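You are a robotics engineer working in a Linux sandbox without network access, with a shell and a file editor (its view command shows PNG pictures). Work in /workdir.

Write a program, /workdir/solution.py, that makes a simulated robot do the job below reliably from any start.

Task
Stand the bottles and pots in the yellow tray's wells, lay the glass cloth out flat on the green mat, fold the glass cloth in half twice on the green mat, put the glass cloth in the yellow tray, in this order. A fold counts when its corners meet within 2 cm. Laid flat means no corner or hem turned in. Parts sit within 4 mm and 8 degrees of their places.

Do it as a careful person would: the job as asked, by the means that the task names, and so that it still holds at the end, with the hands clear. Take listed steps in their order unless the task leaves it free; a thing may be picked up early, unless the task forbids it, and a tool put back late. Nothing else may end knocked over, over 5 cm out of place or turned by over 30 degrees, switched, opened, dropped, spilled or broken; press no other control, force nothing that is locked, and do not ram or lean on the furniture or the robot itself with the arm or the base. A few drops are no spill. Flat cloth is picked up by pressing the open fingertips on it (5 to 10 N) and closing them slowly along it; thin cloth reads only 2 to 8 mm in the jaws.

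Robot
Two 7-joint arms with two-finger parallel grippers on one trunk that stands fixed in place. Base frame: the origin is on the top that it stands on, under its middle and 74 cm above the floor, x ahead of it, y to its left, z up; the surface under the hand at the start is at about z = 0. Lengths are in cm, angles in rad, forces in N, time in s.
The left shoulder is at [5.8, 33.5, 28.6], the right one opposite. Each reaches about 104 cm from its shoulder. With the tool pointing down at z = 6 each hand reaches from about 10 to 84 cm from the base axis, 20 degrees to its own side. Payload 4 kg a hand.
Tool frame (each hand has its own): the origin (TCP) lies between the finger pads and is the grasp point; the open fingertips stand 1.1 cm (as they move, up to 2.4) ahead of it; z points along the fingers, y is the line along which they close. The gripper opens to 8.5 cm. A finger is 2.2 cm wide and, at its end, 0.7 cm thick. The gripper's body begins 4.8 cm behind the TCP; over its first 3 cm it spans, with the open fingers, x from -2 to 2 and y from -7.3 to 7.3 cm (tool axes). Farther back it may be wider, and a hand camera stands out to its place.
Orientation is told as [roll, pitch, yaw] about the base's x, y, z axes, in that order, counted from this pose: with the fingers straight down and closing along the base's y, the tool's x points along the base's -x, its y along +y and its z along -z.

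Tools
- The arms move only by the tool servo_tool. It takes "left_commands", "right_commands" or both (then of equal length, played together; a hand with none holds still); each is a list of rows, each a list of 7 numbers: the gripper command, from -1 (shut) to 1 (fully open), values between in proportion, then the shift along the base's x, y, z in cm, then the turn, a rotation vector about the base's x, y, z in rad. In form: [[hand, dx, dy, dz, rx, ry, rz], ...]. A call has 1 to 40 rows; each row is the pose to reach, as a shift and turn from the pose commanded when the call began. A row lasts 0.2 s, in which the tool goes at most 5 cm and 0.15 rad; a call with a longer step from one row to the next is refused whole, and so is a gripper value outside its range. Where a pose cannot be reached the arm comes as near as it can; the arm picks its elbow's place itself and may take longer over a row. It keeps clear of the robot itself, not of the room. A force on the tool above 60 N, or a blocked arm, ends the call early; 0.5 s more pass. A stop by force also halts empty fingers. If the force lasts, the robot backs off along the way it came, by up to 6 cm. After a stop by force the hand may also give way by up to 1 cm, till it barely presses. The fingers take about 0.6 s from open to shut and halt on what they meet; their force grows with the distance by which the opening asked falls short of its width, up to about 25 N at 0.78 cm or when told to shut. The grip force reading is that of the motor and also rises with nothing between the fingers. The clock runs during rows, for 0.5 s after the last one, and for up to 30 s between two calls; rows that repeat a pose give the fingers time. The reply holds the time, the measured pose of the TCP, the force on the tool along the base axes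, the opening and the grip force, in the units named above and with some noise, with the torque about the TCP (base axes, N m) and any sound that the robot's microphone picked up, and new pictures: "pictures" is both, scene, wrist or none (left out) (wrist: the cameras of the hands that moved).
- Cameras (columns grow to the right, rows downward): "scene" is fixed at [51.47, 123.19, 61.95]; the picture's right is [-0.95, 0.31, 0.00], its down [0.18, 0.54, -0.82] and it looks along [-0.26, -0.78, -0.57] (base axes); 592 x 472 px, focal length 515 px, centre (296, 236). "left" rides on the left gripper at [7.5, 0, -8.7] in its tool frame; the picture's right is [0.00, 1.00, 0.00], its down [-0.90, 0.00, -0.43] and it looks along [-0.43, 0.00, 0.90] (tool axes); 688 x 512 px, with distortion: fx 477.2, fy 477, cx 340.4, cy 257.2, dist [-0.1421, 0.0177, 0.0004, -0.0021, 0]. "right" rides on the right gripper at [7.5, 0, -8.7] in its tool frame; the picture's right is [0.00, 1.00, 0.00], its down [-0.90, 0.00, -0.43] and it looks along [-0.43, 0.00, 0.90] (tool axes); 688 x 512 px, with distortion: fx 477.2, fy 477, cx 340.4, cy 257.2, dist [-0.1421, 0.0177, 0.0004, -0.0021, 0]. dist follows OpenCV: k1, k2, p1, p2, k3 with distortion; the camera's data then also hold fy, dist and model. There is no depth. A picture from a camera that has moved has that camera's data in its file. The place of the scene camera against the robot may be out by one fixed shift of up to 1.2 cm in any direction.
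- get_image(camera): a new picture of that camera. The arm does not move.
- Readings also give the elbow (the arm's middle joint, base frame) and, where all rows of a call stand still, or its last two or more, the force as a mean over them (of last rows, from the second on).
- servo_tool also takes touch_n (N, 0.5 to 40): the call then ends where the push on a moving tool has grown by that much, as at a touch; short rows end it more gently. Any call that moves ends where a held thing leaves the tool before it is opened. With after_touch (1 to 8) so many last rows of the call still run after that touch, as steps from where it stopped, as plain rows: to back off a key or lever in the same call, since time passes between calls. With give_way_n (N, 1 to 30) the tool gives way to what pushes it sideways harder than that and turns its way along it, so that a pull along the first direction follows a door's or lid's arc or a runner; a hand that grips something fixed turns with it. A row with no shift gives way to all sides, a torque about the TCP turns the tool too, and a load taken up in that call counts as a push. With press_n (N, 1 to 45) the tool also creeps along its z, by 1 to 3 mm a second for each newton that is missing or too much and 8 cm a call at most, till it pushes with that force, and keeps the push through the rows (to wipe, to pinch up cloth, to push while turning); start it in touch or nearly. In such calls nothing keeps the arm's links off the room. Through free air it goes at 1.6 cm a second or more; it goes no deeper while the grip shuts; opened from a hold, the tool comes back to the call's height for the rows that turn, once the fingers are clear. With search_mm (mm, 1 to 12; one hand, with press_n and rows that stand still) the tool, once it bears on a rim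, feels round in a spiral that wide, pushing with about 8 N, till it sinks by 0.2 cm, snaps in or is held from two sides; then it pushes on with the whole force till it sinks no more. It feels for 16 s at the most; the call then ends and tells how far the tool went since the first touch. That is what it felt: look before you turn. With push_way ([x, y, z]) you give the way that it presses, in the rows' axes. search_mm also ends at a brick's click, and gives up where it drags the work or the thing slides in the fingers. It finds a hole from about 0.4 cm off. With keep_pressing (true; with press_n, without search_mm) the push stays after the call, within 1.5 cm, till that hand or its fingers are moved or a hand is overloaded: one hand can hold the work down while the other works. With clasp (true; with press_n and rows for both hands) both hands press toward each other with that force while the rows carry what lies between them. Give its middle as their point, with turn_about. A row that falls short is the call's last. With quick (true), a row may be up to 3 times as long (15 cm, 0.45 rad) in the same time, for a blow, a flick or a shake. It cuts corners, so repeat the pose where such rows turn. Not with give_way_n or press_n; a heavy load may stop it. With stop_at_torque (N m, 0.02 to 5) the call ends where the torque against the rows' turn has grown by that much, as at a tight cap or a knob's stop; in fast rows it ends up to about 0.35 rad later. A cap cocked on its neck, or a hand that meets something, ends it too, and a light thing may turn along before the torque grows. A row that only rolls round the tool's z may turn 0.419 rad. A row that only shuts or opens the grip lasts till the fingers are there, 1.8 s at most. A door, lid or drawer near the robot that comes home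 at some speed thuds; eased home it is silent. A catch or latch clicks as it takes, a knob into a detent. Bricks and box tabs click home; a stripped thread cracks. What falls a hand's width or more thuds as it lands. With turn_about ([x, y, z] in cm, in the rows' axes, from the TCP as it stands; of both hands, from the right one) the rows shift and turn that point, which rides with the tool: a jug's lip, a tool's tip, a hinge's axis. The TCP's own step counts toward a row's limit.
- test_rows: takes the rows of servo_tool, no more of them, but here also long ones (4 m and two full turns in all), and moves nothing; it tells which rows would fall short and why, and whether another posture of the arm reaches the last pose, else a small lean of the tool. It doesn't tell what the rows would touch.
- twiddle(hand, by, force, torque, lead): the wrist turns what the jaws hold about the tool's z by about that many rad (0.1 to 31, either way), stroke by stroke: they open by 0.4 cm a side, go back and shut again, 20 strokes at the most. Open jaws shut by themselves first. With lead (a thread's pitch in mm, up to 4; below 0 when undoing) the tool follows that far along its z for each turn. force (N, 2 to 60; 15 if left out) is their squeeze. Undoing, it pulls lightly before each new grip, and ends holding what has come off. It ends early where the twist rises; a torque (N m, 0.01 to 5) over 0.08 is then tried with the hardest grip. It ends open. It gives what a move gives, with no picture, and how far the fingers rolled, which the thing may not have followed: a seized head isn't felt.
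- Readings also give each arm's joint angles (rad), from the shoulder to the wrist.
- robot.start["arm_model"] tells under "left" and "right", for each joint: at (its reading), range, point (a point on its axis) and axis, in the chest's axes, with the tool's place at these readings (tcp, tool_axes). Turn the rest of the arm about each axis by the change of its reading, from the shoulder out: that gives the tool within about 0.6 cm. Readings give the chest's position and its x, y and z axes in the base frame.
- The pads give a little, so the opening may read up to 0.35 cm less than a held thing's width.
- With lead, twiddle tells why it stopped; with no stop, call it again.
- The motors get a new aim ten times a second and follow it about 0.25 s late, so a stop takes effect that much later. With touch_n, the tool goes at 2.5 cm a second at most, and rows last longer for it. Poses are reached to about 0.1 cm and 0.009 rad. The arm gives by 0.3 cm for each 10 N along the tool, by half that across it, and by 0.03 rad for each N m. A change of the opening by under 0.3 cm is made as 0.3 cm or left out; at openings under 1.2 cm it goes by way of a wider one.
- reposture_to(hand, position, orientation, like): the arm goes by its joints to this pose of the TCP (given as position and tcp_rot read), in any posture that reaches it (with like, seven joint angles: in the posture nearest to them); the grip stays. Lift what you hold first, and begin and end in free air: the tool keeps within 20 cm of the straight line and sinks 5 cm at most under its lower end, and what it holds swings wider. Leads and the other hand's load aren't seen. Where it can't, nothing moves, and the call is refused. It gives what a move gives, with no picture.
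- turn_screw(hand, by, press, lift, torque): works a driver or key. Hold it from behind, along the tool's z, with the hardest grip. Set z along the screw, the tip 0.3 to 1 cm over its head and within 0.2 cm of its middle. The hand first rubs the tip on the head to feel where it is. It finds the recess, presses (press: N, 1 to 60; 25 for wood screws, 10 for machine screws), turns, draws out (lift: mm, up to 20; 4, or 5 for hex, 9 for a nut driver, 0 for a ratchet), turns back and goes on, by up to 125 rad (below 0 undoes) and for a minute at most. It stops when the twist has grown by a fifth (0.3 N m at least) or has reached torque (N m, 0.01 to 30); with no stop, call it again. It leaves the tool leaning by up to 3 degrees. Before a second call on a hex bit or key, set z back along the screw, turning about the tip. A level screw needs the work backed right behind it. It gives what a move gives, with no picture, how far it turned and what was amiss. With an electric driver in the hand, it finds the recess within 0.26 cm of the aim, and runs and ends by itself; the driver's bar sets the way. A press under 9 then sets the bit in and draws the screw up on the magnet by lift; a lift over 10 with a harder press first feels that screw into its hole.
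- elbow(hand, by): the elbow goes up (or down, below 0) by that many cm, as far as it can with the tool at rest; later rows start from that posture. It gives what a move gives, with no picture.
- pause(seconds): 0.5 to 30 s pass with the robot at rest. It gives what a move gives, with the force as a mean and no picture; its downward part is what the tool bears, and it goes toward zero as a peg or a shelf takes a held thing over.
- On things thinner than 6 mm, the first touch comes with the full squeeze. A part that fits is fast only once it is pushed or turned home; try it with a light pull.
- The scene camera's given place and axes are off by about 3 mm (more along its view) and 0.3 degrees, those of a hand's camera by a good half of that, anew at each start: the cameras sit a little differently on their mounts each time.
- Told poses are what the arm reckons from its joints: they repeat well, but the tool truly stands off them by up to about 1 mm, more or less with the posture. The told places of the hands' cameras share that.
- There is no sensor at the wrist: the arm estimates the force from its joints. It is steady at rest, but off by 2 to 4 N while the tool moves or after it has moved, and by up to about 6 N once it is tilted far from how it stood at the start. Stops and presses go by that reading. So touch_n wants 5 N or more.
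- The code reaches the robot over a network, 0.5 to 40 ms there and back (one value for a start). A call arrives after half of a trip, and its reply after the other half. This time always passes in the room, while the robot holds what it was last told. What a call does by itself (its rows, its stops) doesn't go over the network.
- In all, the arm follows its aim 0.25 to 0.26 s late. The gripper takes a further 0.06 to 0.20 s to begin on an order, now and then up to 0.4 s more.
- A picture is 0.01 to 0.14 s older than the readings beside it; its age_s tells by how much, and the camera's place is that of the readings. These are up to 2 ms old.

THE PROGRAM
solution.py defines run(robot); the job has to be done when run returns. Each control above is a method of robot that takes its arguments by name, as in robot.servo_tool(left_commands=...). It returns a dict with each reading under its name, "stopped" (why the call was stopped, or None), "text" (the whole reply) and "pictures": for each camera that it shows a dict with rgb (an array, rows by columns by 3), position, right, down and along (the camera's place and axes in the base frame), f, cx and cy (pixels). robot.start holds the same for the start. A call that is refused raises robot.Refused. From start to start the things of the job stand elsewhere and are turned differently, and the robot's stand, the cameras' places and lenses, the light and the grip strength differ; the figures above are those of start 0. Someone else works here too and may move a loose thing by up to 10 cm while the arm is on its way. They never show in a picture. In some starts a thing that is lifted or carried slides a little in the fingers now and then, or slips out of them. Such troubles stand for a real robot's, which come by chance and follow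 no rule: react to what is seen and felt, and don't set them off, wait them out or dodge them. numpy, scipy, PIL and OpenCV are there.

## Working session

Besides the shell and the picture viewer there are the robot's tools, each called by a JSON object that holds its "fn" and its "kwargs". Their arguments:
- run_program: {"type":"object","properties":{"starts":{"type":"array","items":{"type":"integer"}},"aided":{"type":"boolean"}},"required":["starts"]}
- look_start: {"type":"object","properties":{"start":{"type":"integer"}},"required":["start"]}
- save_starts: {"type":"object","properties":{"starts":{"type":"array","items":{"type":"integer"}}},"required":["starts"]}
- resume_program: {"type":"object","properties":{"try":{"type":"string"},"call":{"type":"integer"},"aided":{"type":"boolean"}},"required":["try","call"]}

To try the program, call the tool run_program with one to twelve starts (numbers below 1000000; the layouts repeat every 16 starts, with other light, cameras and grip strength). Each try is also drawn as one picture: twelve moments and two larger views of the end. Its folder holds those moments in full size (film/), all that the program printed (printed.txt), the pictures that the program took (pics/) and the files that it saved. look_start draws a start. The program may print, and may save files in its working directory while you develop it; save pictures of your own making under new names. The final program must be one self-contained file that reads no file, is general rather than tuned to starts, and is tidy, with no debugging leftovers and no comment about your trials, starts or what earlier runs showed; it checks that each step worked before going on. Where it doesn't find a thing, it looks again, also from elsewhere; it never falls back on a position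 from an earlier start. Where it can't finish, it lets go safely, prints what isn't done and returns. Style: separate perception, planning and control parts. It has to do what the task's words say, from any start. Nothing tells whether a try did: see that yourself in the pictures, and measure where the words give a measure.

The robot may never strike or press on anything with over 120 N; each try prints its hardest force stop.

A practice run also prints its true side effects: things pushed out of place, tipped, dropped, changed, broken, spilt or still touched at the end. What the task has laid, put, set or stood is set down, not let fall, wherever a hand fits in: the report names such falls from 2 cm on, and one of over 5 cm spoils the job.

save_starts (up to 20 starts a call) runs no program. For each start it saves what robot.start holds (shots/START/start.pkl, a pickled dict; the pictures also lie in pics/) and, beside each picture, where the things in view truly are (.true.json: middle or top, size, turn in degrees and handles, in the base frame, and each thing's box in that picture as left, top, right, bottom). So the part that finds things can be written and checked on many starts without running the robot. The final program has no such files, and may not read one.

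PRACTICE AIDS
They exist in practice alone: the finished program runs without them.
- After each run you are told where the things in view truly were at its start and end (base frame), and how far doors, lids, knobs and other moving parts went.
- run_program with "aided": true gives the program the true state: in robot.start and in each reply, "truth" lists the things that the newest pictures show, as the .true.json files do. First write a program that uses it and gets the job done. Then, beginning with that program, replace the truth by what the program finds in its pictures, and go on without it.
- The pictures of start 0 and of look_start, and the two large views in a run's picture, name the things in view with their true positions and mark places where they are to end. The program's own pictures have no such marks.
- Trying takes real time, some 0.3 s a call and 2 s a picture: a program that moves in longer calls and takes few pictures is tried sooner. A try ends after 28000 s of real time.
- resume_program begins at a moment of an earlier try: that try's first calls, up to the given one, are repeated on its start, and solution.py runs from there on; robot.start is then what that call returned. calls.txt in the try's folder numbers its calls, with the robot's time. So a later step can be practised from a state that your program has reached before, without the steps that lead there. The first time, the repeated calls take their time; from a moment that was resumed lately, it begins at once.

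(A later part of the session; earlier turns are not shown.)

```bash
            legs = {hand: (now[hand], goal) for hand, goal in zip(paths, goals)}
            count = max(len(between(*leg, speed * ROW_TIME, 0.13)) for leg in legs.values())
            for hand, (start, goal) in legs.items():
                spin = turn_between(start[1], goal[1])
                rows[hand] += [((start[0] + s * (goal[0] - start[0]), Rotation.from_rotvec(s * spin).as_matrix() @ start[1]),
                                self.asked[hand] if opening is None else opening) for s in np.arange(1, count + 1) / count]
                now[hand] = goal
        return self.play(rows, **options)

    def move(self, paths, speed=20.0, opening=None, **options):
        if not self.try_move(paths, speed, opening, **options):
            raise Trouble(f'a hand did not get there ({self.state["stopped"] or "out of reach"})')

    def shift(self, hands, by, speed=20.0, opening=None):
        self.move({hand: [(self.aim[hand][0] + by, self.aim[hand][1])] for hand in hands}, speed, opening)

    def fingers(self, hands, openings, **options):
        """Takes the fingers through the openings, one to a row, with the hands at rest."""
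        return self.send({hand: [(self.aim[hand], opening) for opening in openings] for hand in hands}, **options)

    def rise(self, hand, opening=None):
        if self.aim[hand][0][2] < SAFE_HEIGHT - 1:
            self.try_move({hand: [at_safe_height(self.aim[hand])]}, opening=opening)

    def roll(self, hand, by):
        position, axes = self.aim[hand]
        steps = np.linspace(0, by, 2 + int(abs(by) / 0.38))[1:]
        self.play({hand: [((position, axes @ turn(UP, step)), self.asked[hand]) for step in steps]})

    def swing(self, hand, pose, joints):
        arm, now = self.arms[hand], self.joints(hand)
        rolled = np.r_[now[:6], joints[6]]
        if abs(joints[6] - now[6]) > 1 and self.room.swing_is_clear(hand, now, rolled, OPEN) \
                and self.room.swing_is_clear(hand, rolled, joints, OPEN):
            self.roll(hand, (joints[6] - now[6]) * np.sign(arm.pivots[6] @ arm.tool[1][:, 2]))
        angles = Rotation.from_matrix(pose[1] @ FINGERS_DOWN).as_euler('xyz')
        try:
            self.state = self.robot.reposture_to(hand=hand, position=pose[0].tolist(), orientation=angles.tolist(),
                                                 like=joints.tolist())
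        except self.robot.Refused as why:
            raise Trouble(f'the {hand} arm found no way ({why})')
        self.aim[hand] = self.pose(hand)
        if norm(self.aim[hand][0] - pose[0]) > 1:
            raise Trouble(f'the {hand} arm was held up')

    def travel(self, hand, pose, opening=OPEN):
        """Takes an empty hand up, over by its joints, and down to the pose."""
        arm, high = self.arms[hand], at_safe_height(pose)
        joints = arm.posture(high)
        if joints is None:
            raise Trouble(f'the {hand} arm cannot reach {np.round(pose[0])}')
        self.rise(hand)
        if not self.room.swing_is_clear(hand, self.joints(hand), joints, OPEN):
            for end in (self.joints(hand), joints):
                halfway = np.r_[0.6 * end[0], 0.25, 0, 1.4, 0, 1.2, end[6]]
                self.swing(hand, arm.forward(halfway)[0], halfway)
        self.swing(hand, high, joints)
        if pose[0][2] < high[0][2] or abs(self.opening(hand) - opening) > 0.3:
            self.move({hand: [pose]}, opening=opening)


EOF
cat > 70_job_containers.py <<'EOF'
# ======================================================================================
# The job
# ======================================================================================

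class Job:
    def __init__(self, robot):
        self.rig = Rig(robot)
        self.room = self.rig.room
        self.cloth = None
        self.packed = set()

    # ---- looking round -----------------------------------------------------------------

    def overview(self, xy, height=52.0, slant=0.4, yaw=np.pi):
        """A picture of the bench round xy, from the left hand's camera."""
        arm = self.rig.arms['left']
        poses = [camera_over(np.asarray(xy, float), height - lower, yaw + aside, slant + steeper)
                 for lower in (0, 6, 12) for steeper in (0, -0.15, 0.15, -0.3) for aside in (0, 0.5, -0.5)]
        for pose in poses:
            joints = arm.posture(pose)
            if joints is not None and self.room.clearance(arm.balls(joints, OPEN)) > 4:
                self.rig.travel('left', pose)
                return self.rig.look('left')
        raise Trouble(f'no view of {np.round(xy)}')

    def park_right(self):
        base = self.rig.arms['right'].base
        self.rig.travel('right', (at(base + [34, 8], 28), hand_axes(np.pi + 0.6)))

    def find_the_mat(self):
        base = self.rig.arms['left'].base
        for offset in ((20, 5), (20, 25), (20, -15), (30, 5)):
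            view = self.overview(base + offset, 58, 0.3)
            self.room.mat = find_mat(view)
            if self.room.mat is not None:
                self.room.bench_edge = find_bench_edge(view, self.room.mat)
                return
        raise Trouble('the green mat is not to be seen')

    def search_spots(self, first):
        """Places to look at: the likely one, then all along the bench."""
        mat = self.room.mat
        spots = [mat.to_base(p) for p in ((-5, 32), (-10, -34), (-2, 0), (-13, 38), (-14, -26), (5, 42), (3, -45))]
        return sorted(spots, key=lambda spot: norm(spot - first))

    def note_things(self, view):
        """Takes over what an overview shows of the tray and the containers."""
        tray, found = find_tray(view), set()
        if tray is not None:
            self.room.tray = tray
        for kind in CONTAINERS:
            if kind in self.packed:
                self.room.standing[kind] = self.well_foot(kind)
                continue
            xy = find_standing(view, kind, self.room.on_bench)
            if xy is not None:
                self.room.standing[kind] = at(xy, self.room.surface(xy))
                found.add(kind)
        return tray, found

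    def find_the_tray(self):
        guess = self.room.tray.origin if self.room.tray else self.room.mat.to_base((-5, 32))
        for spot in self.search_spots(guess):
            if self.note_things(self.overview(spot))[0] is not None:
                return
        raise Trouble('the yellow tray is not to be seen')

    def find_container(self, kind):
        guess = self.room.standing.pop(kind, at(self.room.mat.to_base((-10, -34))))[:2]
        for spot in self.search_spots(guess):
            if kind in self.note_things(self.overview(spot))[1]:
                return
        raise Trouble(f'the {kind.name} is not to be seen')

    def calibrate(self):
        """Finds the left camera's shift on its mount from two opposite views of the wells."""
        self.find_the_tray()
        tray, views = self.room.tray, []
        middle = tray.to_base((CONTAINERS[0].well_at[0], 0))
        for yaw in (tray.yaw + np.pi, tray.yaw):
            self.rig.travel('left', (at(middle, 15.0), hand_axes(yaw)))
            views.append(self.rig.look('left'))
        result = mount_error_from(views, tray)
        if result is None:
            raise Trouble('the wells did not show clearly')
        self.rig.mount_error['left'] = self.rig.mount_error['left'] + result[0]
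        self.room.tray = result[1]

    # ---- bottles and pots --------------------------------------------------------------

    def well_foot(self, kind):
        return at(self.room.tray.to_base(kind.well_at), TRAY_FLOOR)

    def take_container(self, kind):
        """Grips a standing container; gives the holds for taking and putting it."""
        rig, foot = self.rig, self.room.standing[kind]
        plan = plan_holds(self.room, kind, foot, self.well_foot(kind))
        if plan is None:
            raise Trouble(f'no room to take the {kind.name}')
        take, put, opening = plan
        rig.travel('left', raised(holding_pose(kind, foot, take), 11.0), opening)
        for height in (kind.height - kind.grip_height + 2.6, 0.0):
            xy = find_cap(rig.look('left'), kind, foot[:2], foot[2])
            if xy is None:
                raise Trouble(f'the {kind.name} is no longer where it stood')
            foot = self.room.standing[kind] = at(xy, foot[2])
            pose = raised(holding_pose(kind, foot, take), height)
            rig.move({'left': [(at(pose[0], rig.aim['left'][0][2]), pose[1])]})
            rig.move({'left': [pose]}, speed=10, **({} if height else {'touch_n': 10}))
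        rig.fingers(['left'], [kind.grip_width + 0.6, kind.grip_width - 1.2, kind.grip_width - 1.2])
        self.check_hold(kind)
        return take, put

    def check_hold(self, kind):
        if abs(self.rig.opening('left') - kind.grip_width + 0.15) > 0.5:
            raise Trouble(f'the {kind.name} is not in the hand (opening {self.rig.opening("left")})')

    def carry_to_well(self, kind, take, put):
        """Brings the held container near its well; gives the well's place as seen from there."""
        rig = self.rig
        well = self.well_foot(kind)
        lookout = at(well[:2] + direction(put.yaw) * (kind.radius + 1.0), TRAY_TOP + 2.5)
        way = plan_carry(self.room, kind, self.room.standing[kind], take, lookout, put, self.cloth)
        if way is None:
            raise Trouble(f'no way to carry the {kind.name}')
        del self.room.standing[kind]
        rig.move({'left': way[:1]}, speed=10)
        rig.move({'left': way[1:]}, speed=15)
        self.check_hold(kind)
        xy = find_well(rig.look('left'), kind, well[:2])
        if xy is None:
            raise Trouble('the well is no longer where it was')
        return at(xy, TRAY_FLOOR)

    def insert(self, kind, well, put):
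        rig = self.rig
        seated = holding_pose(kind, well, put)
        depth = TRAY_TOP - TRAY_FLOOR
        rig.move({'left': [(at(seated[0], rig.aim['left'][0][2]), seated[1])]}, speed=10)
        rig.move({'left': [raised(seated, depth + 1.2)]}, speed=10)
        rig.try_move({'left': [raised(seated, -0.1)]}, speed=2.5, touch_n=6)
        if rig.pose('left')[0][2] > seated[0][2] + 0.6 * depth:
            rig.fingers(['left'], [rig.asked['left']] * 3, press_n=8, search_mm=4, push_way=[0, 0, -1])
        self.check_hold(kind)
        if rig.pose('left')[0][2] > seated[0][2] + 0.6 * depth:
            raise Trouble(f'the {kind.name} does not go into its well')
        rig.fingers(['left'], [kind.grip_width + 1.2] * 2)
        self.room.standing[kind] = well
        rig.shift(['left'], (kind.height - kind.grip_height + 5) * UP, speed=12)
        xy = find_cap(rig.look('left'), kind, well[:2], TRAY_FLOOR)
        if xy is None or norm(xy - well[:2]) > 0.3:
            raise Trouble(f'the {kind.name} does not sit in its well')

    def pack(self, kind):
        self.find_container(kind)
        take, put = self.take_container(kind)
        self.insert(kind, self.carry_to_well(kind, take, put), put)
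        self.packed.add(kind)


EOF
cat > ../dev/harness.py <<'EOF'

# ---------------------------------------------------------------- development harness
import time as _time, traceback as _tb, pickle as _pk
np.set_printoptions(precision=2, suppress=True, linewidth=200)
_LOG = open('log.txt', 'a'); _T0 = _time.time(); _S = {'t': 0, 'n': 0, 'truth': {}, 'k': 0}
def log(*a):
    print('[%3d %.0f/%.0f]' % (_S['n'], _S['t'], _time.time() - _T0), *a, file=_LOG, flush=True)
class Spy:
    def __init__(self, robot):
        self.r = robot; self.start = robot.start; self.Refused = robot.Refused
        self.note(robot.start)
    def note(self, r):
        _S['t'] = r.get('time', _S['t'])
        if isinstance(r.get('truth'), list):
            for t in r['truth']:
                _S['truth'][t['name'] + ('_top' if 'top' in t else '')] = t
    def __getattr__(self, name):
        def call(**kw):
            try:
                r = getattr(self.r, name)(**kw)
            except self.r.Refused as e:
                log('REFUSED', name, e); raise
            if name != 'test_rows': _S['n'] += 1
            self.note(r)
            extra = [l for l in r['text'].split('\n') if any(w in l for w in ('reach', 'sound', 'heard', 'left the', 'search', 'felt', 'slid', 'slip'))]
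            if r.get('stopped') or extra:
                log('  .', name, str(r.get('stopped'))[:95], ' | '.join(extra)[:200], r.get('left_position'), r.get('right_position'))
            return r
        return call
def truth(name):
    return _S['truth'].get(name, {})
def _short(v):
    if isinstance(v, Container): return v.name
    if isinstance(v, Frame): return 'F(%s %.3f)' % (v.origin, v.yaw)
    if isinstance(v, View): return 'view'
    if isinstance(v, np.ndarray): return str(v) if v.size < 9 else 'arr'
    if isinstance(v, (float, np.floating)): return '%.2f' % v
    if isinstance(v, (tuple, list, set)): return '(' + ', '.join(_short(x) for x in list(v)[:6]) + ')'
    if isinstance(v, dict): return '{' + ', '.join('%s: %s' % (_short(k), _short(x)) for k, x in v.items()) + '}'
    return str(v)[:100]
def trace(owner, name, skip=0, after=None):
    f = owner[name] if isinstance(owner, dict) else getattr(owner, name)
    def g(*a, **k):
        try:
            r = f(*a, **k)
        except Trouble as e:
            log(name, 'TROUBLE', e); raise
        log(name, _short(a[skip:]), '->', _short(r), after(a, r) if after else '')
        return r
    if isinstance(owner, dict): owner[name] = g
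    else: setattr(owner, name, g)
_look = Rig.look
def _spy_look(self, hand):
    v = _look(self, hand)
    _S['k'] += 1; v.k = _S['k']
    ok, clear = cv2.imencode('.png', v.clear)
    ok, rgb = cv2.imencode('.png', v.rgb)
    _pk.dump(dict(rgb=rgb, clear=clear, axes=v.axes, eye=v.eye, focal=v.focal, centre=v.centre, dist=v.dist, mat_colour=v.mat_colour, n=_S['n'], hand=hand,
                  truth=dict(_S['truth']), poses={h: self.pose(h) for h in HANDS}, openings={h: self.opening(h) for h in HANDS}, mat=self.room.mat and (self.room.mat.origin, self.room.mat.yaw), edge=self.room.bench_edge), open('v%03d.pkl' % v.k, 'wb'))
    return v
Rig.look = _spy_look
EOF
cat > ../dev/t_bottles.py <<'EOF'
G = globals()
for n in ('find_mat', 'find_bench_edge', 'find_tray', 'mount_error_from'): trace(G, n, 1)
trace(G, 'plan_holds', 1)
trace(G, 'find_circle', 1)
trace(G, 'find_standing', 1, lambda a, r: truth(a[1].name).get('centre'))
for n in ('take_container', 'carry_to_well', 'insert'):
    trace(Job, n, 1, lambda a, r: (a[0].rig.opening('left'), a[0].rig.pose('left')[0], truth(a[1].name).get('centre'), truth(a[1].name).get('tilt')))
def run(robot):
    job = Job(Spy(robot))
    try:
        job.park_right()
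        job.find_the_mat()
        job.calibrate()
        for kind in CONTAINERS:
            for k in range(2):
                try:
                    job.pack(kind); break
                except Trouble as e:
                    log('TROUBLE', e)
                    job.rig.fingers(['left'], [8.5]); job.rig.rise('left'); job.find_the_tray()
    except Exception:
        log(_tb.format_exc())
EOF
cat > ../dev/build.sh <<'EOF'
#!/bin/bash
cd /workdir
if [ -z "$1" ]; then cat src/*.py > solution.py; else cat src/*.py dev/harness.py dev/$1.py > solution.py; fi
cat src/*.py > dev/sol.py
python3 -m py_compile solution.py && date
EOF
chmod +x ../dev/build.sh; ../dev/build.sh t_bottles
cat >> ../dev/util.py <<'EOF'
import cv2
def loadview(f):
    import sol
    d=pickle.load(open(f,'rb'))
    rgb=cv2.imdecode(d['rgb'],1)
    v=sol.View(dict(rgb=rgb,right=d['axes'][0],down=d['axes'][1],along=d['axes'][2],position=d['eye'],f=d['focal'][0],fy=d['focal'][1],cx=d['centre'][0],cy=d['centre'][1],dist=d['dist']))
    v.clear=cv2.imdecode(d['clear'],0); v.mat_colour=d['mat_colour']; v.d=d
    return v
def rgbmap(v,grid,z):
    px=v.project(np.dstack([grid.xy,np.full(grid.xy.shape[:2],z)])).astype(np.float32)
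    a=cv2.remap(v.rgb,px,None,cv2.INTER_LINEAR); m=cv2.remap(v.clear,px,None,cv2.INTER_NEAREST)
    a[m==0]=a[m==0]//2+np.array([40,0,40],np.uint8)
    return a
def masked(v):
    a=v.rgb.copy(); cs=cv2.findContours(1-v.clear,cv2.RETR_LIST,cv2.CHAIN_APPROX_NONE)[0]; cv2.drawContours(a,cs,-1,(255,0,255),1); return a
EOF
cd ../dev && cat > /tmp/t.py <<'EOF'
import sys,time; sys.path.insert(0,'/workdir/dev')
from sol import *; from util import *
np.set_printoptions(precision=2,suppress=True,linewidth=200)
st=pickle.load(open('/workdir/shots/0/start.pkl','rb'))
arms={h:Arm(st,h) for h in HANDS}
print(arms['left'].forward([-0.171, 0.709, 1.002, 1.257, 0.005, 2.049, -2.225])[0][0], arms['left'].pivots, arms['right'].pivots)
for h in HANDS:
    for yaw in (np.pi,2,-2): print(h,arms[h].posture((np.array([35,10,10.]),hand_axes(yaw,0.2))))
for s in range(16):
    T={t['name']+('_top' if 'top' in t else ''):t for t in json.load(open(f'/workdir/shots/{s}/pics/000_scene.true.json'))['things']}
    room=Room(arms); c=np.array(T['yellow tray_top']['top'][:2])-[3.6,0]
    room.tray=Frame(c,0.0); room.mat=Frame(c-[5,34.5],0.0); room.bench_edge=c[0]+19
    for k in CONTAINERS: room.standing[k]=at(T[k.name]['centre'])
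    o=[];t0=time.time()
    for k in CONTAINERS:
        well=at(room.tray.to_base(k.well_at),0.4)
        p=plan_holds(room,k,room.standing[k],well)
        if p is None: o.append('NONE'); continue
        w=plan_carry(room,k,room.standing[k],p[0],at(well[:2]+direction(p[1].yaw)*(k.radius+1),4.9),p[1],None)
        o.append('%4d %4d lean%3d op%.1f zmax %s'%(np.degrees(p[0].yaw),np.degrees(p[1].yaw),np.degrees(p[0].lean),p[2],w and round(max(q[0][2] for q in w))))
        room.standing[k]=well
    print(s,' | '.join(o),round(time.time()-t0,1))
EOF
python3 /tmp/t.py
```

```text
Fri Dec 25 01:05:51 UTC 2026
[26.75 58.36 35.35] [[ 0.  0. -1.]
 [ 0.  1.  0.]
 [-0. -0.  1.]
 [ 0.  1.  0.]
 [-0. -0.  1.]
 [ 0.  1.  0.]
 [-0. -0.  1.]] [[ 0.  0.  1.]
 [ 0.  1.  0.]
 [ 0. -0. -1.]
 [ 0.  1.  0.]
 [-0. -0. -1.]
 [ 0.  1. -0.]
 [-0.  0. -1.]]
left [ 0.78  0.4  -0.    2.21  0.35  0.42 -1.1 ]
left [ 0.58  0.39 -0.    2.23 -0.3   0.37  0.83]
left [ 0.82  0.5   0.    2.    0.28  0.74 -2.18]
right [ 1.08  0.66 -0.    1.66  0.26  0.74 -1.27]
right [ 1.07  0.78  0.    1.4   0.18  1.08 -2.31]
right [ 0.95  0.61 -0.    1.77 -0.07  0.57  0.24]
0  165  239 lean-25 op7.2 zmax 11 |  180  270 lean  0 op5.6 zmax 14 |  105  270 lean-14 op6.4 zmax 13 |  270  270 lean  0 op8.2 zmax 11 2.9
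1  105  239 lean  0 op7.2 zmax 10 |  270  270 lean  0 op5.6 zmax 14 |  105  239 lean  0 op6.4 zmax 13 |  270  270 lean  0 op8.2 zmax 11 2.7
2  165  239 lean  0 op7.2 zmax 10 |  270  270 lean  0 op5.6 zmax 14 |  180  270 lean-14 op6.4 zmax 13 |  270  270 lean  0 op8.2 zmax 11 3.1
3  105  239 lean-25 op7.2 zmax 10 |  270  270 lean  0 op5.6 zmax 14 |  180  270 lean-14 op6.4 zmax 13 |  270  270 lean  0 op8.2 zmax 11 2.8
4  119  239 lean  0 op7.2 zmax 10 |  210  270 lean  0 op5.6 zmax 14 |  119  270 lean-14 op6.4 zmax 13 |  270  270 lean  0 op8.2 zmax 11 2.5
5  119  239 lean-14 op7.2 zmax 10 |  239  270 lean  0 op5.6 zmax 14 |  165  239 lean-14 op6.4 zmax 13 |  270  270 lean  0 op8.2 zmax 11 2.3
6  105  239 lean-14 op7.2 zmax 10 |  270  270 lean  0 op5.6 zmax 14 |  105  270 lean  0 op6.4 zmax 13 |  270  270 lean  0 op8.2 zmax 11 1.8
7  119  239 lean-14 op7.2 zmax 10 |  270  270 lean  0 op5.6 zmax 14 |  195  270 lean-14 op6.4 zmax 13 |  285  270 lean  0 op8.2 zmax 11 2.0
8   75  239 lean  0 op7.2 zmax 10 |  270  270 lean  0 op5.6 zmax 14 |  105  239 lean  0 op6.4 zmax 13 |  270  239 lean  0 op8.2 zmax 11 2.4
9  119  239 lean  0 op7.2 zmax 10 |  270  270 lean  0 op5.6 zmax 14 |  135  270 lean  0 op6.4 zmax 13 |  285  270 lean  0 op8.2 zmax 11 1.9
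10  180  270 lean-25 op7.2 zmax 10 |  270  270 lean  0 op5.6 zmax 14 |  165  270 lean-25 op6.4 zmax 13 |  270  270 lean  0 op8.2 zmax 11 4.6
11  119  239 lean-14 op7.2 zmax 10 |  255  270 lean  0 op5.6 zmax 14 |  105  270 lean  0 op6.4 zmax 13 |  270  270 lean  0 op8.2 zmax 11 3.8
12  119  239 lean  0 op7.2 zmax 10 |  195  270 lean  0 op5.6 zmax 14 |  150  270 lean-14 op6.4 zmax 13 |  270  270 lean  0 op8.2 zmax 11 2.7
13  135  239 lean  0 op7.2 zmax 10 |  285  270 lean  0 op5.6 zmax 14 |  180  270 lean-25 op6.4 zmax 13 |  270  270 lean  0 op8.2 zmax 11 3.2
14  105  239 lean-14 op7.2 zmax 10 |  315  270 lean  0 op5.6 zmax 14 |  119  270 lean  0 op6.4 zmax 13 |  285  270 lean  0 op8.2 zmax 11 2.6
15  119  239 lean  0 op7.2 zmax 10 |  239  270 lean  0 op5.6 zmax 14 |  135  270 lean-34 op6.4 zmax 13 |  270  270 lean  0 op8.2 zmax 11 2.2
```

```bash
cd /workdir && ls -la . src dev runs && cat dev/build.sh && cat src/10_head.py src/20_geometry.py
```

```text
.:
total 88
drwxr-xr-x  9 agent agent  4096 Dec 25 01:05 .
drwxr-xr-x 22 root  root   4096 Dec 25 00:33 ..
drwxr-xr-x  2 agent agent  4096 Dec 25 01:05 __pycache__
drwxr-xr-x  2 agent agent  4096 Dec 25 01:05 dev
drwxr-xr-x  2 agent agent  4096 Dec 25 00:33 pics
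drwxr-xr-x 12 agent agent  4096 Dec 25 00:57 runs
drwxr-xr-x 18 agent agent  4096 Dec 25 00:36 shots
-rw-r--r--  1 agent agent 50525 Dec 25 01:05 solution.py
drwxr-xr-x  2 agent agent  4096 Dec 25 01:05 src
drwxr-xr-x  3 agent agent  4096 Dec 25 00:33 start0

dev:
total 120
drwxr-xr-x 2 agent agent  4096 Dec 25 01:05 .
drwxr-xr-x 9 agent agent  4096 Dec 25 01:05 ..
-rw-r--r-- 1 agent agent  6566 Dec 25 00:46 base0.py
-rwxr-xr-x 1 agent agent   202 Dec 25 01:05 build.sh
-rw-r--r-- 1 agent agent  6093 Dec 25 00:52 cloth0.py
-rw-r--r-- 1 agent agent  1064 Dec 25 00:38 e1.py
-rw-r--r-- 1 agent agent  1426 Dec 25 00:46 e2.py
-rw-r--r-- 1 agent agent  1367 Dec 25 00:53 e3.py
-rw-r--r-- 1 agent agent   731 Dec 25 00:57 e4.py
-rw-r--r-- 1 agent agent  3098 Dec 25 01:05 harness.py
-rw-r--r-- 1 agent agent  3268 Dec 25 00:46 kin0.py
-rw-r--r-- 1 agent agent   599 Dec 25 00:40 mont.py
-rw-r--r-- 1 agent agent 46514 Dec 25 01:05 sol.py
-rw-r--r-- 1 agent agent   913 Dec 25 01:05 t_bottles.py
-rw-r--r-- 1 agent agent  1383 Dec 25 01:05 util.py
-rw-r--r-- 1 agent agent  2333 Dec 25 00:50 view0.py
-rw-r--r-- 1 agent agent  1595 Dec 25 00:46 x0.py

runs:
total 48
drwxr-xr-x 12 agent agent 4096 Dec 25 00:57 .
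drwxr-xr-x  9 agent agent 4096 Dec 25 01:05 ..
drwxr-xr-x  4 agent agent 4096 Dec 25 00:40 002_start0
drwxr-xr-x  4 agent agent 4096 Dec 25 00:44 003_start0
drwxr-xr-x  4 agent agent 4096 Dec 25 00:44 003_start2
drwxr-xr-x  4 agent agent 4096 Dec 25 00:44 003_start3
drwxr-xr-x  4 agent agent 4096 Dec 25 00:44 003_start4
drwxr-xr-x  4 agent agent 4096 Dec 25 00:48 004_start0
drwxr-xr-x  4 agent agent 4096 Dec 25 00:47 004_start2
drwxr-xr-x  4 agent agent 4096 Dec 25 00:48 004_start3
drwxr-xr-x  4 agent agent 4096 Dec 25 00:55 005_start2
drwxr-xr-x  4 agent agent 4096 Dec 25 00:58 006_start15

src:
total 64
drwxr-xr-x 2 agent agent  4096 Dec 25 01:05 .
drwxr-xr-x 9 agent agent  4096 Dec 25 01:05 ..
-rw-r--r-- 1 agent agent  2069 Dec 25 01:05 10_head.py
-rw-r--r-- 1 agent agent  3052 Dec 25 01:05 20_geometry.py
-rw-r--r-- 1 agent agent 13029 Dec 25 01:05 30_perception.py
-rw-r--r-- 1 agent agent 13602 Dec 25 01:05 40_planning.py
-rw-r--r-- 1 agent agent  7166 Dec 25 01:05 60_control.py
-rw-r--r-- 1 agent agent  7596 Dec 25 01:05 70_job_containers.py
#!/bin/bash
cd /workdir
if [ -z "$1" ]; then cat src/*.py > solution.py; else cat src/*.py dev/harness.py dev/$1.py > solution.py; fi
cat src/*.py > dev/sol.py
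python3 -m py_compile solution.py && date
"""Packs the hull repair kit.

The bottles and pots go into the yellow tray's wells; the glass cloth is spread on the green mat,
folded in half twice and laid in the tray.

Parts: the kit's measures, geometry, perception, planning, control, and the job that joins them.
Lengths are in cm, angles in rad, places in the robot's base frame. A pose is (position, axes).
"""
from collections import namedtuple
from dataclasses import dataclass

import cv2
import numpy as np
from scipy.ndimage import gaussian_filter1d
from scipy.optimize import least_squares
from scipy.spatial.transform import Rotation

# ======================================================================================
# The kit and the hands
# ======================================================================================

HANDS = ('left', 'right')
OPEN = 8.5
CAMERA_MOUNT = np.array([7.5, 0.0, -8.7])
CAMERA_PITCH = np.arctan2(0.43, 0.903)

MAT_SIDE = 41.6
MAT_TOP = 0.3
CLOTH_SIDE = 32.0

# The tray's own x runs from its wells toward its recess.
TRAY_SIZE = np.array([28.8, 21.6])
TRAY_TOP = 2.4
TRAY_FLOOR = 0.4
RECESS_AT = np.array([3.6, 0.0])
RECESS_SIDE = 19.6


@dataclass(frozen=True)
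class Container:
    name: str
    radius: float        # of the body
    shoulder: float      # height at which the body ends
    cap_radius: float
    height: float
    grip_height: float   # where the pads take it
    grip_width: float
    hue: tuple           # log(red / green) and log(blue / green) of the body
    well_at: tuple       # in the tray's own frame
    well_radius: float


CONTAINERS = (
    Container('resin bottle', 2.1, 6.0, 1.3, 8.2, 4.4, 4.2, (0.75, -0.9), (-10.8, -7.9), 2.25),
    Container('hardener bottle', 1.3, 4.8, 0.9, 6.5, 3.6, 2.6, (1.4, 0.0), (-10.8, -3.0), 1.45),
    Container('pigment pot', 1.6, 3.1, 1.7, 4.1, 3.6, 3.4, (0.55, 0.9), (-10.8, 1.5), 1.75),
    Container('gel coat pot', 2.5, 3.6, 2.6, 4.7, 3.9, 5.2, (-0.8, 0.7), (-10.8, 7.3), 2.65),
)


class Trouble(Exception):
    """A step did not work out; the caller looks again and tries anew."""


# ======================================================================================
# Geometry
# ======================================================================================

X, Y, UP = np.eye(3)
FINGERS_DOWN = np.diag([-1.0, 1.0, -1.0])


def norm(v):
    return np.linalg.norm(v, axis=-1)


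def unit(v):
    v = np.asarray(v, float)
    return v / (np.linalg.norm(v) + 1e-12)


def wrap(angle):
    return (angle + np.pi) % (2 * np.pi) - np.pi


def heading(v):
    return np.arctan2(v[1], v[0])


def direction(angle):
    return np.array([np.cos(angle), np.sin(angle)])


def left_of(v):
    return np.array([-v[1], v[0]])


def cross2(a, b):
    return a[..., 0] * b[..., 1] - a[..., 1] * b[..., 0]


def at(xy, z=0.0):
    return np.array([xy[0], xy[1], z], float)


def turn(axis, angle):
    return Rotation.from_rotvec(unit(axis) * angle).as_matrix()


def turn_between(start, end):
    return Rotation.from_matrix(end @ start.T).as_rotvec()


def nearest_rotation(matrix):
    u, _, vt = np.linalg.svd(matrix)
    return u @ vt


def hand_axes(yaw, lean=0.0):
    """Fingers down, closing across the heading yaw. The camera is on the side opposite to that
    heading; a positive lean swings the fingertips toward the camera's side."""
    return turn(UP, yaw) @ turn(Y, lean) @ FINGERS_DOWN


def fingertip_reach(opening):
    """How far the fingertips stand ahead of the TCP."""
    return 2.4 - 1.3 * (max(opening - 0.9, 0.0) / 7.6) ** 2


def camera_over(xy, height, yaw, slant):
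    """The tool's pose from which its camera sees xy in mid picture, slant away from the vertical."""
    axes = hand_axes(yaw, CAMERA_PITCH - slant)
    eye = at(xy - direction(yaw) * height * np.tan(slant), height)
    return eye - axes @ CAMERA_MOUNT, axes


@dataclass
class Frame:
    """A place and a heading on the bench."""
    origin: np.ndarray
    yaw: float

    @property
    def axes(self):
        return np.array([direction(self.yaw), left_of(direction(self.yaw))])

    def to_base(self, local):
        return self.origin + np.asarray(local, float) @ self.axes

    def to_local(self, xy):
        return (np.asarray(xy, float)[..., :2] - self.origin) @ self.axes.T


def box_distance(local, half):
    """Signed distance from a box with the given half sizes."""
    d = np.abs(local) - half
    return norm(np.maximum(d, 0)) + np.minimum(d.max(-1), 0)


def segment_distance(points, a, b):
    a, b = np.asarray(a, float), np.asarray(b, float)
    t = np.clip((points - a) @ (b - a) / ((b - a) @ (b - a) + 1e-12), 0, 1)
    return norm(points - a - t[..., None] * (b - a))


def fit_line(points):
    """A point on the best line, its direction from first to last point, and the worst misfit."""
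    centre = points.mean(0)
    along = np.linalg.svd(points - centre, full_matrices=False)[2][0]
    if along @ (points[-1] - points[0]) < 0:
        along = -along
    return centre, along, np.abs(cross2(points - centre, along)).max()


def lines_meet(p, d, q, e):
    return p + d * cross2(q - p, e) / (cross2(d, e) + 1e-9)
```

```bash
cd /workdir && cat src/30_perception.py
```

```text
# ======================================================================================
# Perception
# ======================================================================================

# Colours are told as log(red / green) and log(blue / green), less those of the mat.
CLOTH_HUE = np.array([0.30, 0.17])
WOOD_HUE = np.array([0.44, -0.04])


class Grid:
    """A raster over the bench: rows run along x, columns along y."""

    def __init__(self, low, high, step):
        self.origin, self.step = np.array(low, float), step
        self.xy = np.stack(np.meshgrid(*[np.arange(a, b, step) for a, b in zip(low, high)], indexing='ij'), -1)

    @classmethod
    def around(cls, centre, reach, step):
        return cls(np.asarray(centre) - reach, np.asarray(centre) + reach, step)

    def to_xy(self, pixel):
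        return self.origin + np.asarray(pixel, float)[..., ::-1] * self.step

    def to_pixel(self, xy):
        return ((np.asarray(xy, float)[..., :2] - self.origin) / self.step)[..., ::-1]

    def disc(self, radius):
        n = 2 * int(round(radius / self.step)) + 1
        return cv2.getStructuringElement(cv2.MORPH_ELLIPSE, (n, n))

    def value_at(self, image, xy):
        col, row = np.moveaxis(np.round(self.to_pixel(xy)).astype(int), -1, 0)
        return image[np.clip(row, 0, image.shape[0] - 1), np.clip(col, 0, image.shape[1] - 1)]


class View:
    """One picture with its camera. It keeps track of the pixels that the robot itself hides."""

    def __init__(self, picture, mount_error=np.zeros(3)):
        self.rgb = np.ascontiguousarray(picture['rgb'], np.uint8)
        self.axes = nearest_rotation(np.array([picture[k] for k in ('right', 'down', 'along')], float))
        self.eye = np.array(picture['position'], float) + mount_error @ self.axes
        self.focal = np.array([picture['f'], picture.get('fy', picture['f'])], float)
        self.centre = np.array([picture['cx'], picture['cy']], float)
        self.dist = np.array(picture.get('dist', np.zeros(5)), float)
        self.clear = np.ones(self.rgb.shape[:2], np.uint8)
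        logs = np.log(cv2.GaussianBlur(self.rgb.astype(np.float32), (0, 0), 0.7) + 4)
        self.colour = np.dstack([logs[..., 0] - logs[..., 1], logs[..., 2] - logs[..., 1], logs[..., 1]])
        self.mat_colour = np.array([-0.28, -0.22, 4.75])

    def project(self, points):
        c = (np.asarray(points, float) - self.eye) @ self.axes.T
        x, y = np.moveaxis(c[..., :2] / np.maximum(c[..., 2:], 1e-3), -1, 0)
        r2 = np.minimum(x * x + y * y, 1.6)
        k1, k2, p1, p2, k3 = self.dist[:5]
        scale = 1 + r2 * (k1 + r2 * (k2 + r2 * k3))
        bent = np.stack([x * scale + 2 * p1 * x * y + p2 * (r2 + 2 * x * x),
                         y * scale + 2 * p2 * x * y + p1 * (r2 + 2 * y * y)], -1)
        return np.clip(bent * self.focal + self.centre, -5000, 5000)

    def lift(self, xy, z_from, z_to):
        """Where the line of sight through a point at one height passes another height."""
        return self.eye[:2] + (xy - self.eye[:2]) * (self.eye[2] - z_to) / (self.eye[2] - z_from)

    def top_map(self, grid, z):
        """Hues and brightness on the level plane at z, and which cells of it are seen."""
        pixel = self.project(np.dstack([grid.xy, np.full(grid.xy.shape[:2], z)])).astype(np.float32)
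        colour = cv2.remap(self.colour, pixel, None, cv2.INTER_LINEAR, borderMode=cv2.BORDER_REPLICATE)
        return colour - self.mat_colour, cv2.remap(self.clear, pixel, None, cv2.INTER_NEAREST) > 0

    def hide(self, balls):
        """Marks as unseen what lies behind the balls (rows of x, y, z, radius)."""
        ring = np.linspace(0, 2 * np.pi, 12, endpoint=False)[:, None]
        for *centre, radius in balls:
            sight = centre - self.eye
            distance = norm(sight)
            if sight @ self.axes[2] < 0.4 * distance or distance < 1.3 * radius:
                continue
            across = unit(np.cross(sight, self.axes[1]))
            spokes = np.cos(ring) * across + np.sin(ring) * np.cross(sight / distance, across)
            rim = centre + 1.04 * radius / np.sqrt(1 - (radius / distance) ** 2) * spokes
            cv2.fillConvexPoly(self.clear, cv2.convexHull(np.round(self.project(rim)).astype(np.int32)), 0)

    def green_colour(self):
        """The mat's colour in this picture, if enough of it shows."""
        green = (self.clear > 0) & (self.colour[..., 0] < -0.15) & (self.colour[..., 1] < -0.04)
        return np.median(self.colour[green], axis=0) if green.mean() > 0.03 else None


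def is_green(colour):
    return norm(colour[..., :2]) < 0.17


def is_yellow(colour):
    return (colour[..., 1] < -0.33) & (np.abs(colour[..., 0] - 0.48) < 0.2)


def woodiness(colour):
    """0 for the hue of white things, 1 for the hue of the bench."""
    span = WOOD_HUE - CLOTH_HUE
    return (colour[..., :2] - CLOTH_HUE) @ span / (span @ span)


def is_white(colour):
    return (norm(colour[..., :2] - CLOTH_HUE) < 0.15) & (colour[..., 2] > 0.0)


def largest_patch(mask):
    count, labels, stats, _ = cv2.connectedComponentsWithStats(mask.astype(np.uint8))
    return labels == 1 + np.argmax(stats[1:, cv2.CC_STAT_AREA]) if count > 1 else mask


def border_of(patch, seen, grid):
    """Points on a patch's outer border, and whether each has a free view on both sides."""
    contour = max(cv2.findContours(patch.astype(np.uint8), cv2.RETR_EXTERNAL, cv2.CHAIN_APPROX_NONE)[0], key=len)
    points = grid.to_xy(contour[:, 0])
    free = cv2.erode(seen.astype(np.uint8), grid.disc(0.5), borderValue=0)
    return points, grid.value_at(free, points) > 0


def find_rectangle(member, seen, grid, size):
    """The frame of a rectangle of known size that a partly hidden patch fills, or None."""
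    patch = largest_patch(cv2.morphologyEx((member & seen).astype(np.uint8), cv2.MORPH_OPEN, grid.disc(0.25)))
    if patch.sum() * grid.step ** 2 < 0.25 * size[0] * size[1]:
        return None
    points, free = border_of(patch, seen, grid)
    votes = cv2.resize(np.where(patch, 1.0, -1.0 * seen).astype(np.float32), None, fx=0.25, fy=0.25,
                       interpolation=cv2.INTER_AREA)
    window = Grid.around((0, 0), norm(size) / 2, 4 * grid.step)
    best = (-np.inf, None)
    for yaw in np.arange(-np.pi / 2, np.pi / 2, 0.05):
        inside = box_distance(Frame(np.zeros(2), yaw).to_local(window.xy), size / 2) < 0
        _, score, _, where = cv2.minMaxLoc(cv2.filter2D(votes, -1, inside.astype(np.float32),
                                                        borderType=cv2.BORDER_CONSTANT))
        best = max(best, (score, (*grid.to_xy(4 * np.array(where) + 1.5), yaw)), key=lambda item: item[0])

    def misfit(v):
        return box_distance(Frame(v[:2], v[2]).to_local(points[free]), size / 2)

    if free.sum() * grid.step < size[1]:
        return None
    fit = least_squares(misfit, best[1], loss='cauchy', f_scale=0.25, x_scale=[1, 1, 0.05])
    return Frame(fit.x[:2], fit.x[2]) if np.mean(np.abs(fit.fun) < 0.5) > 0.5 else None


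def find_mat(view):
    grid = Grid.around(view.eye[:2] - [15, 0], np.array([45, 55]), 0.2)
    colour, seen = view.top_map(grid, MAT_TOP)
    mat = find_rectangle(is_green(colour), seen, grid, np.array([MAT_SIDE, MAT_SIDE]))
    return mat and Frame(mat.origin, wrap(4 * mat.yaw) / 4)


def find_bench_edge(view, mat):
    """The x at which the bench ends beyond the mat."""
    grid = Grid(mat.origin + [MAT_SIDE / 2 + 0.5, -15], mat.origin + [MAT_SIDE / 2 + 15, 15], 0.1)
    colour, seen = view.top_map(grid, 0.0)
    hue = np.median(colour[..., :2], axis=1)
    off_bench = (norm(hue - np.median(hue[3:15], axis=0)) > 0.07) | (seen.mean(1) < 0.5)
    off_bench[:10] = False
    return grid.xy[np.argmax(off_bench) if off_bench.any() else -1, 0, 0]


def find_circle(view, guess, z, radius, sign, search, far_side=False):
    """Centre and clarity (0 to 1) of a level circle that is brighter (sign 1) or darker (-1) than
    its surroundings. With far_side, only the part of the rim away from the camera counts."""
    grid = Grid.around(guess, radius + search + 0.3, 0.03)
    colour, seen = view.top_map(grid, z)
    shade = colour[..., 2] + (colour[..., 1].clip(max=CLOTH_HUE[1]) if sign > 0 else 0)
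    shade = cv2.GaussianBlur(shade.astype(np.float32), (0, 0), 1.3)
    slope = np.stack(np.gradient(shade, grid.step), -1)
    slope *= (seen / (norm(slope) + 1.0))[..., None]
    reach = int((radius + 0.2) / grid.step)
    offset = np.stack(np.mgrid[-reach:reach + 1, -reach:reach + 1], -1) * grid.step
    outward = offset / (norm(offset)[..., None] + 1e-9)
    weight = np.exp(-0.5 * ((norm(offset) - radius) / 0.05) ** 2)
    if far_side:
        weight *= np.where(outward @ unit(guess - view.eye[:2]) > -0.35, 1.0, 0.15)
    weight /= weight.sum()
    score = sum(cv2.filter2D(slope[..., k].astype(np.float32), -1, (-sign * weight * outward[..., k]).astype(np.float32),
                             borderType=cv2.BORDER_CONSTANT) for k in (0, 1))
    score[norm(grid.xy - guess) > search] = -1
    peak = np.unravel_index(np.argmax(score), score.shape)
    near = np.maximum(score - 0.93 * score[peak], 0) * (norm(grid.xy - grid.xy[peak]) < 0.2) + 1e-15
    return (grid.xy * near[..., None]).sum((0, 1)) / near.sum(), float(score[peak])


def find_well(view, kind, guess, search=0.7):
    centre, clarity = find_circle(view, guess, TRAY_TOP - 0.05, kind.well_radius, -1, search)
    return centre if clarity > 0.33 else None


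def find_cap(view, kind, guess, floor=0.0, search=1.2):
    centre, clarity = find_circle(view, guess, floor + kind.height - 0.05, kind.cap_radius - 0.03, 1, search, True)
    grid = Grid.around(centre, 0.5 * kind.cap_radius, 0.1)
    colour, _ = view.top_map(grid, floor + kind.height)
    return centre if clarity > 0.33 and is_white(colour).mean() > 0.8 else None


def find_tray(view):
    """The tray's frame; of the two ways round, that in which its recess shows where it should."""
    grid = Grid.around(view.eye[:2] - [15, 0], np.array([40, 45]), 0.15)
    colour, seen = view.top_map(grid, TRAY_TOP - 0.4)
    yellow = cv2.morphologyEx(is_yellow(colour).astype(np.uint8), cv2.MORPH_CLOSE, grid.disc(0.6)) > 0
    tray = find_rectangle(yellow, seen, grid, TRAY_SIZE)
    if tray is None:
        return None
    shade, seen = view.top_map(grid, TRAY_TOP)

    def unevenness(frame):
        spots = frame.to_base([(-10.8, y) for y in np.arange(-9.5, 9.5, 0.15)])
        values = grid.value_at(shade, spots)[grid.value_at(seen, spots)]
        return norm(np.diff(values[::3], axis=0)).mean() if len(values) > 20 else 0.03

    return max(tray, Frame(tray.origin, wrap(tray.yaw + np.pi)), key=unevenness)


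def body_pixels(colour, view, kind):
    hue = colour[..., :2] - CLOTH_HUE
    want = np.array(kind.hue)
    along = hue @ unit(want)
    return (along > 0.5 * norm(want)) & (np.abs(cross2(hue, unit(want))) < 0.35 * along)


def find_standing(view, kind, on_bench):
    """Where a container stands: a white cap at its height over a body of its colour."""
    grid = Grid.around(view.eye[:2] - [18, 0], np.array([34, 40]), 0.15)

    def share(mask, radius):
        disc = grid.disc(radius).astype(np.float32)
        return cv2.filter2D(mask.astype(np.float32), -1, disc / disc.sum())

    colour, seen = view.top_map(grid, kind.height)
    cap = share(is_white(colour) & seen, 0.8 * kind.cap_radius)
    coloured = []
    for z in (0.4, 0.5 * kind.shoulder, kind.shoulder):
        colour, seen = view.top_map(grid, z)
        coloured.append(share(body_pixels(colour, view, kind) & seen, kind.radius))
    score = np.where((cap > 0.85) & on_bench(grid.xy), np.mean(coloured, axis=0), 0)
    for _ in range(3):
        peak = np.unravel_index(np.argmax(score), score.shape)
        if score[peak] < 0.04:
            break
        centre = find_cap(view, kind, grid.xy[peak])
        if centre is not None:
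            return centre
        score[norm(grid.xy - grid.xy[peak]) < 2.5] = 0
    return None


def mount_error_from(views, tray):
    """The shift of a hand camera on its mount (picture axes), from views of the wells taken
    from opposite sides, and the tray's frame that goes with it. None if the wells don't show."""
    sightings = [(view, kind, find_well(view, kind, tray.to_base(kind.well_at), 1.2))
                 for view in views for kind in CONTAINERS]
    sightings = [s for s in sightings if s[2] is not None]
    if min(sum(s[0] is view for s in sightings) for view in views) < 3:
        return None

    def misfit(v):
        frame, errors = Frame(v[3:5], v[5]), [v[:3] * 0.1]
        for view, kind, centre in sightings:
            shift = v[:3] @ view.axes
            errors.append(view.lift(centre, TRAY_TOP, TRAY_TOP - shift[2]) + shift[:2] - frame.to_base(kind.well_at))
        return np.concatenate(errors)

    fit = least_squares(misfit, [0, 0, 0, *tray.origin, tray.yaw], loss='soft_l1', f_scale=0.05)
    return (fit.x[:3], Frame(fit.x[3:5], fit.x[5])) if np.abs(fit.fun[3:]).mean() < 0.08 else None
```

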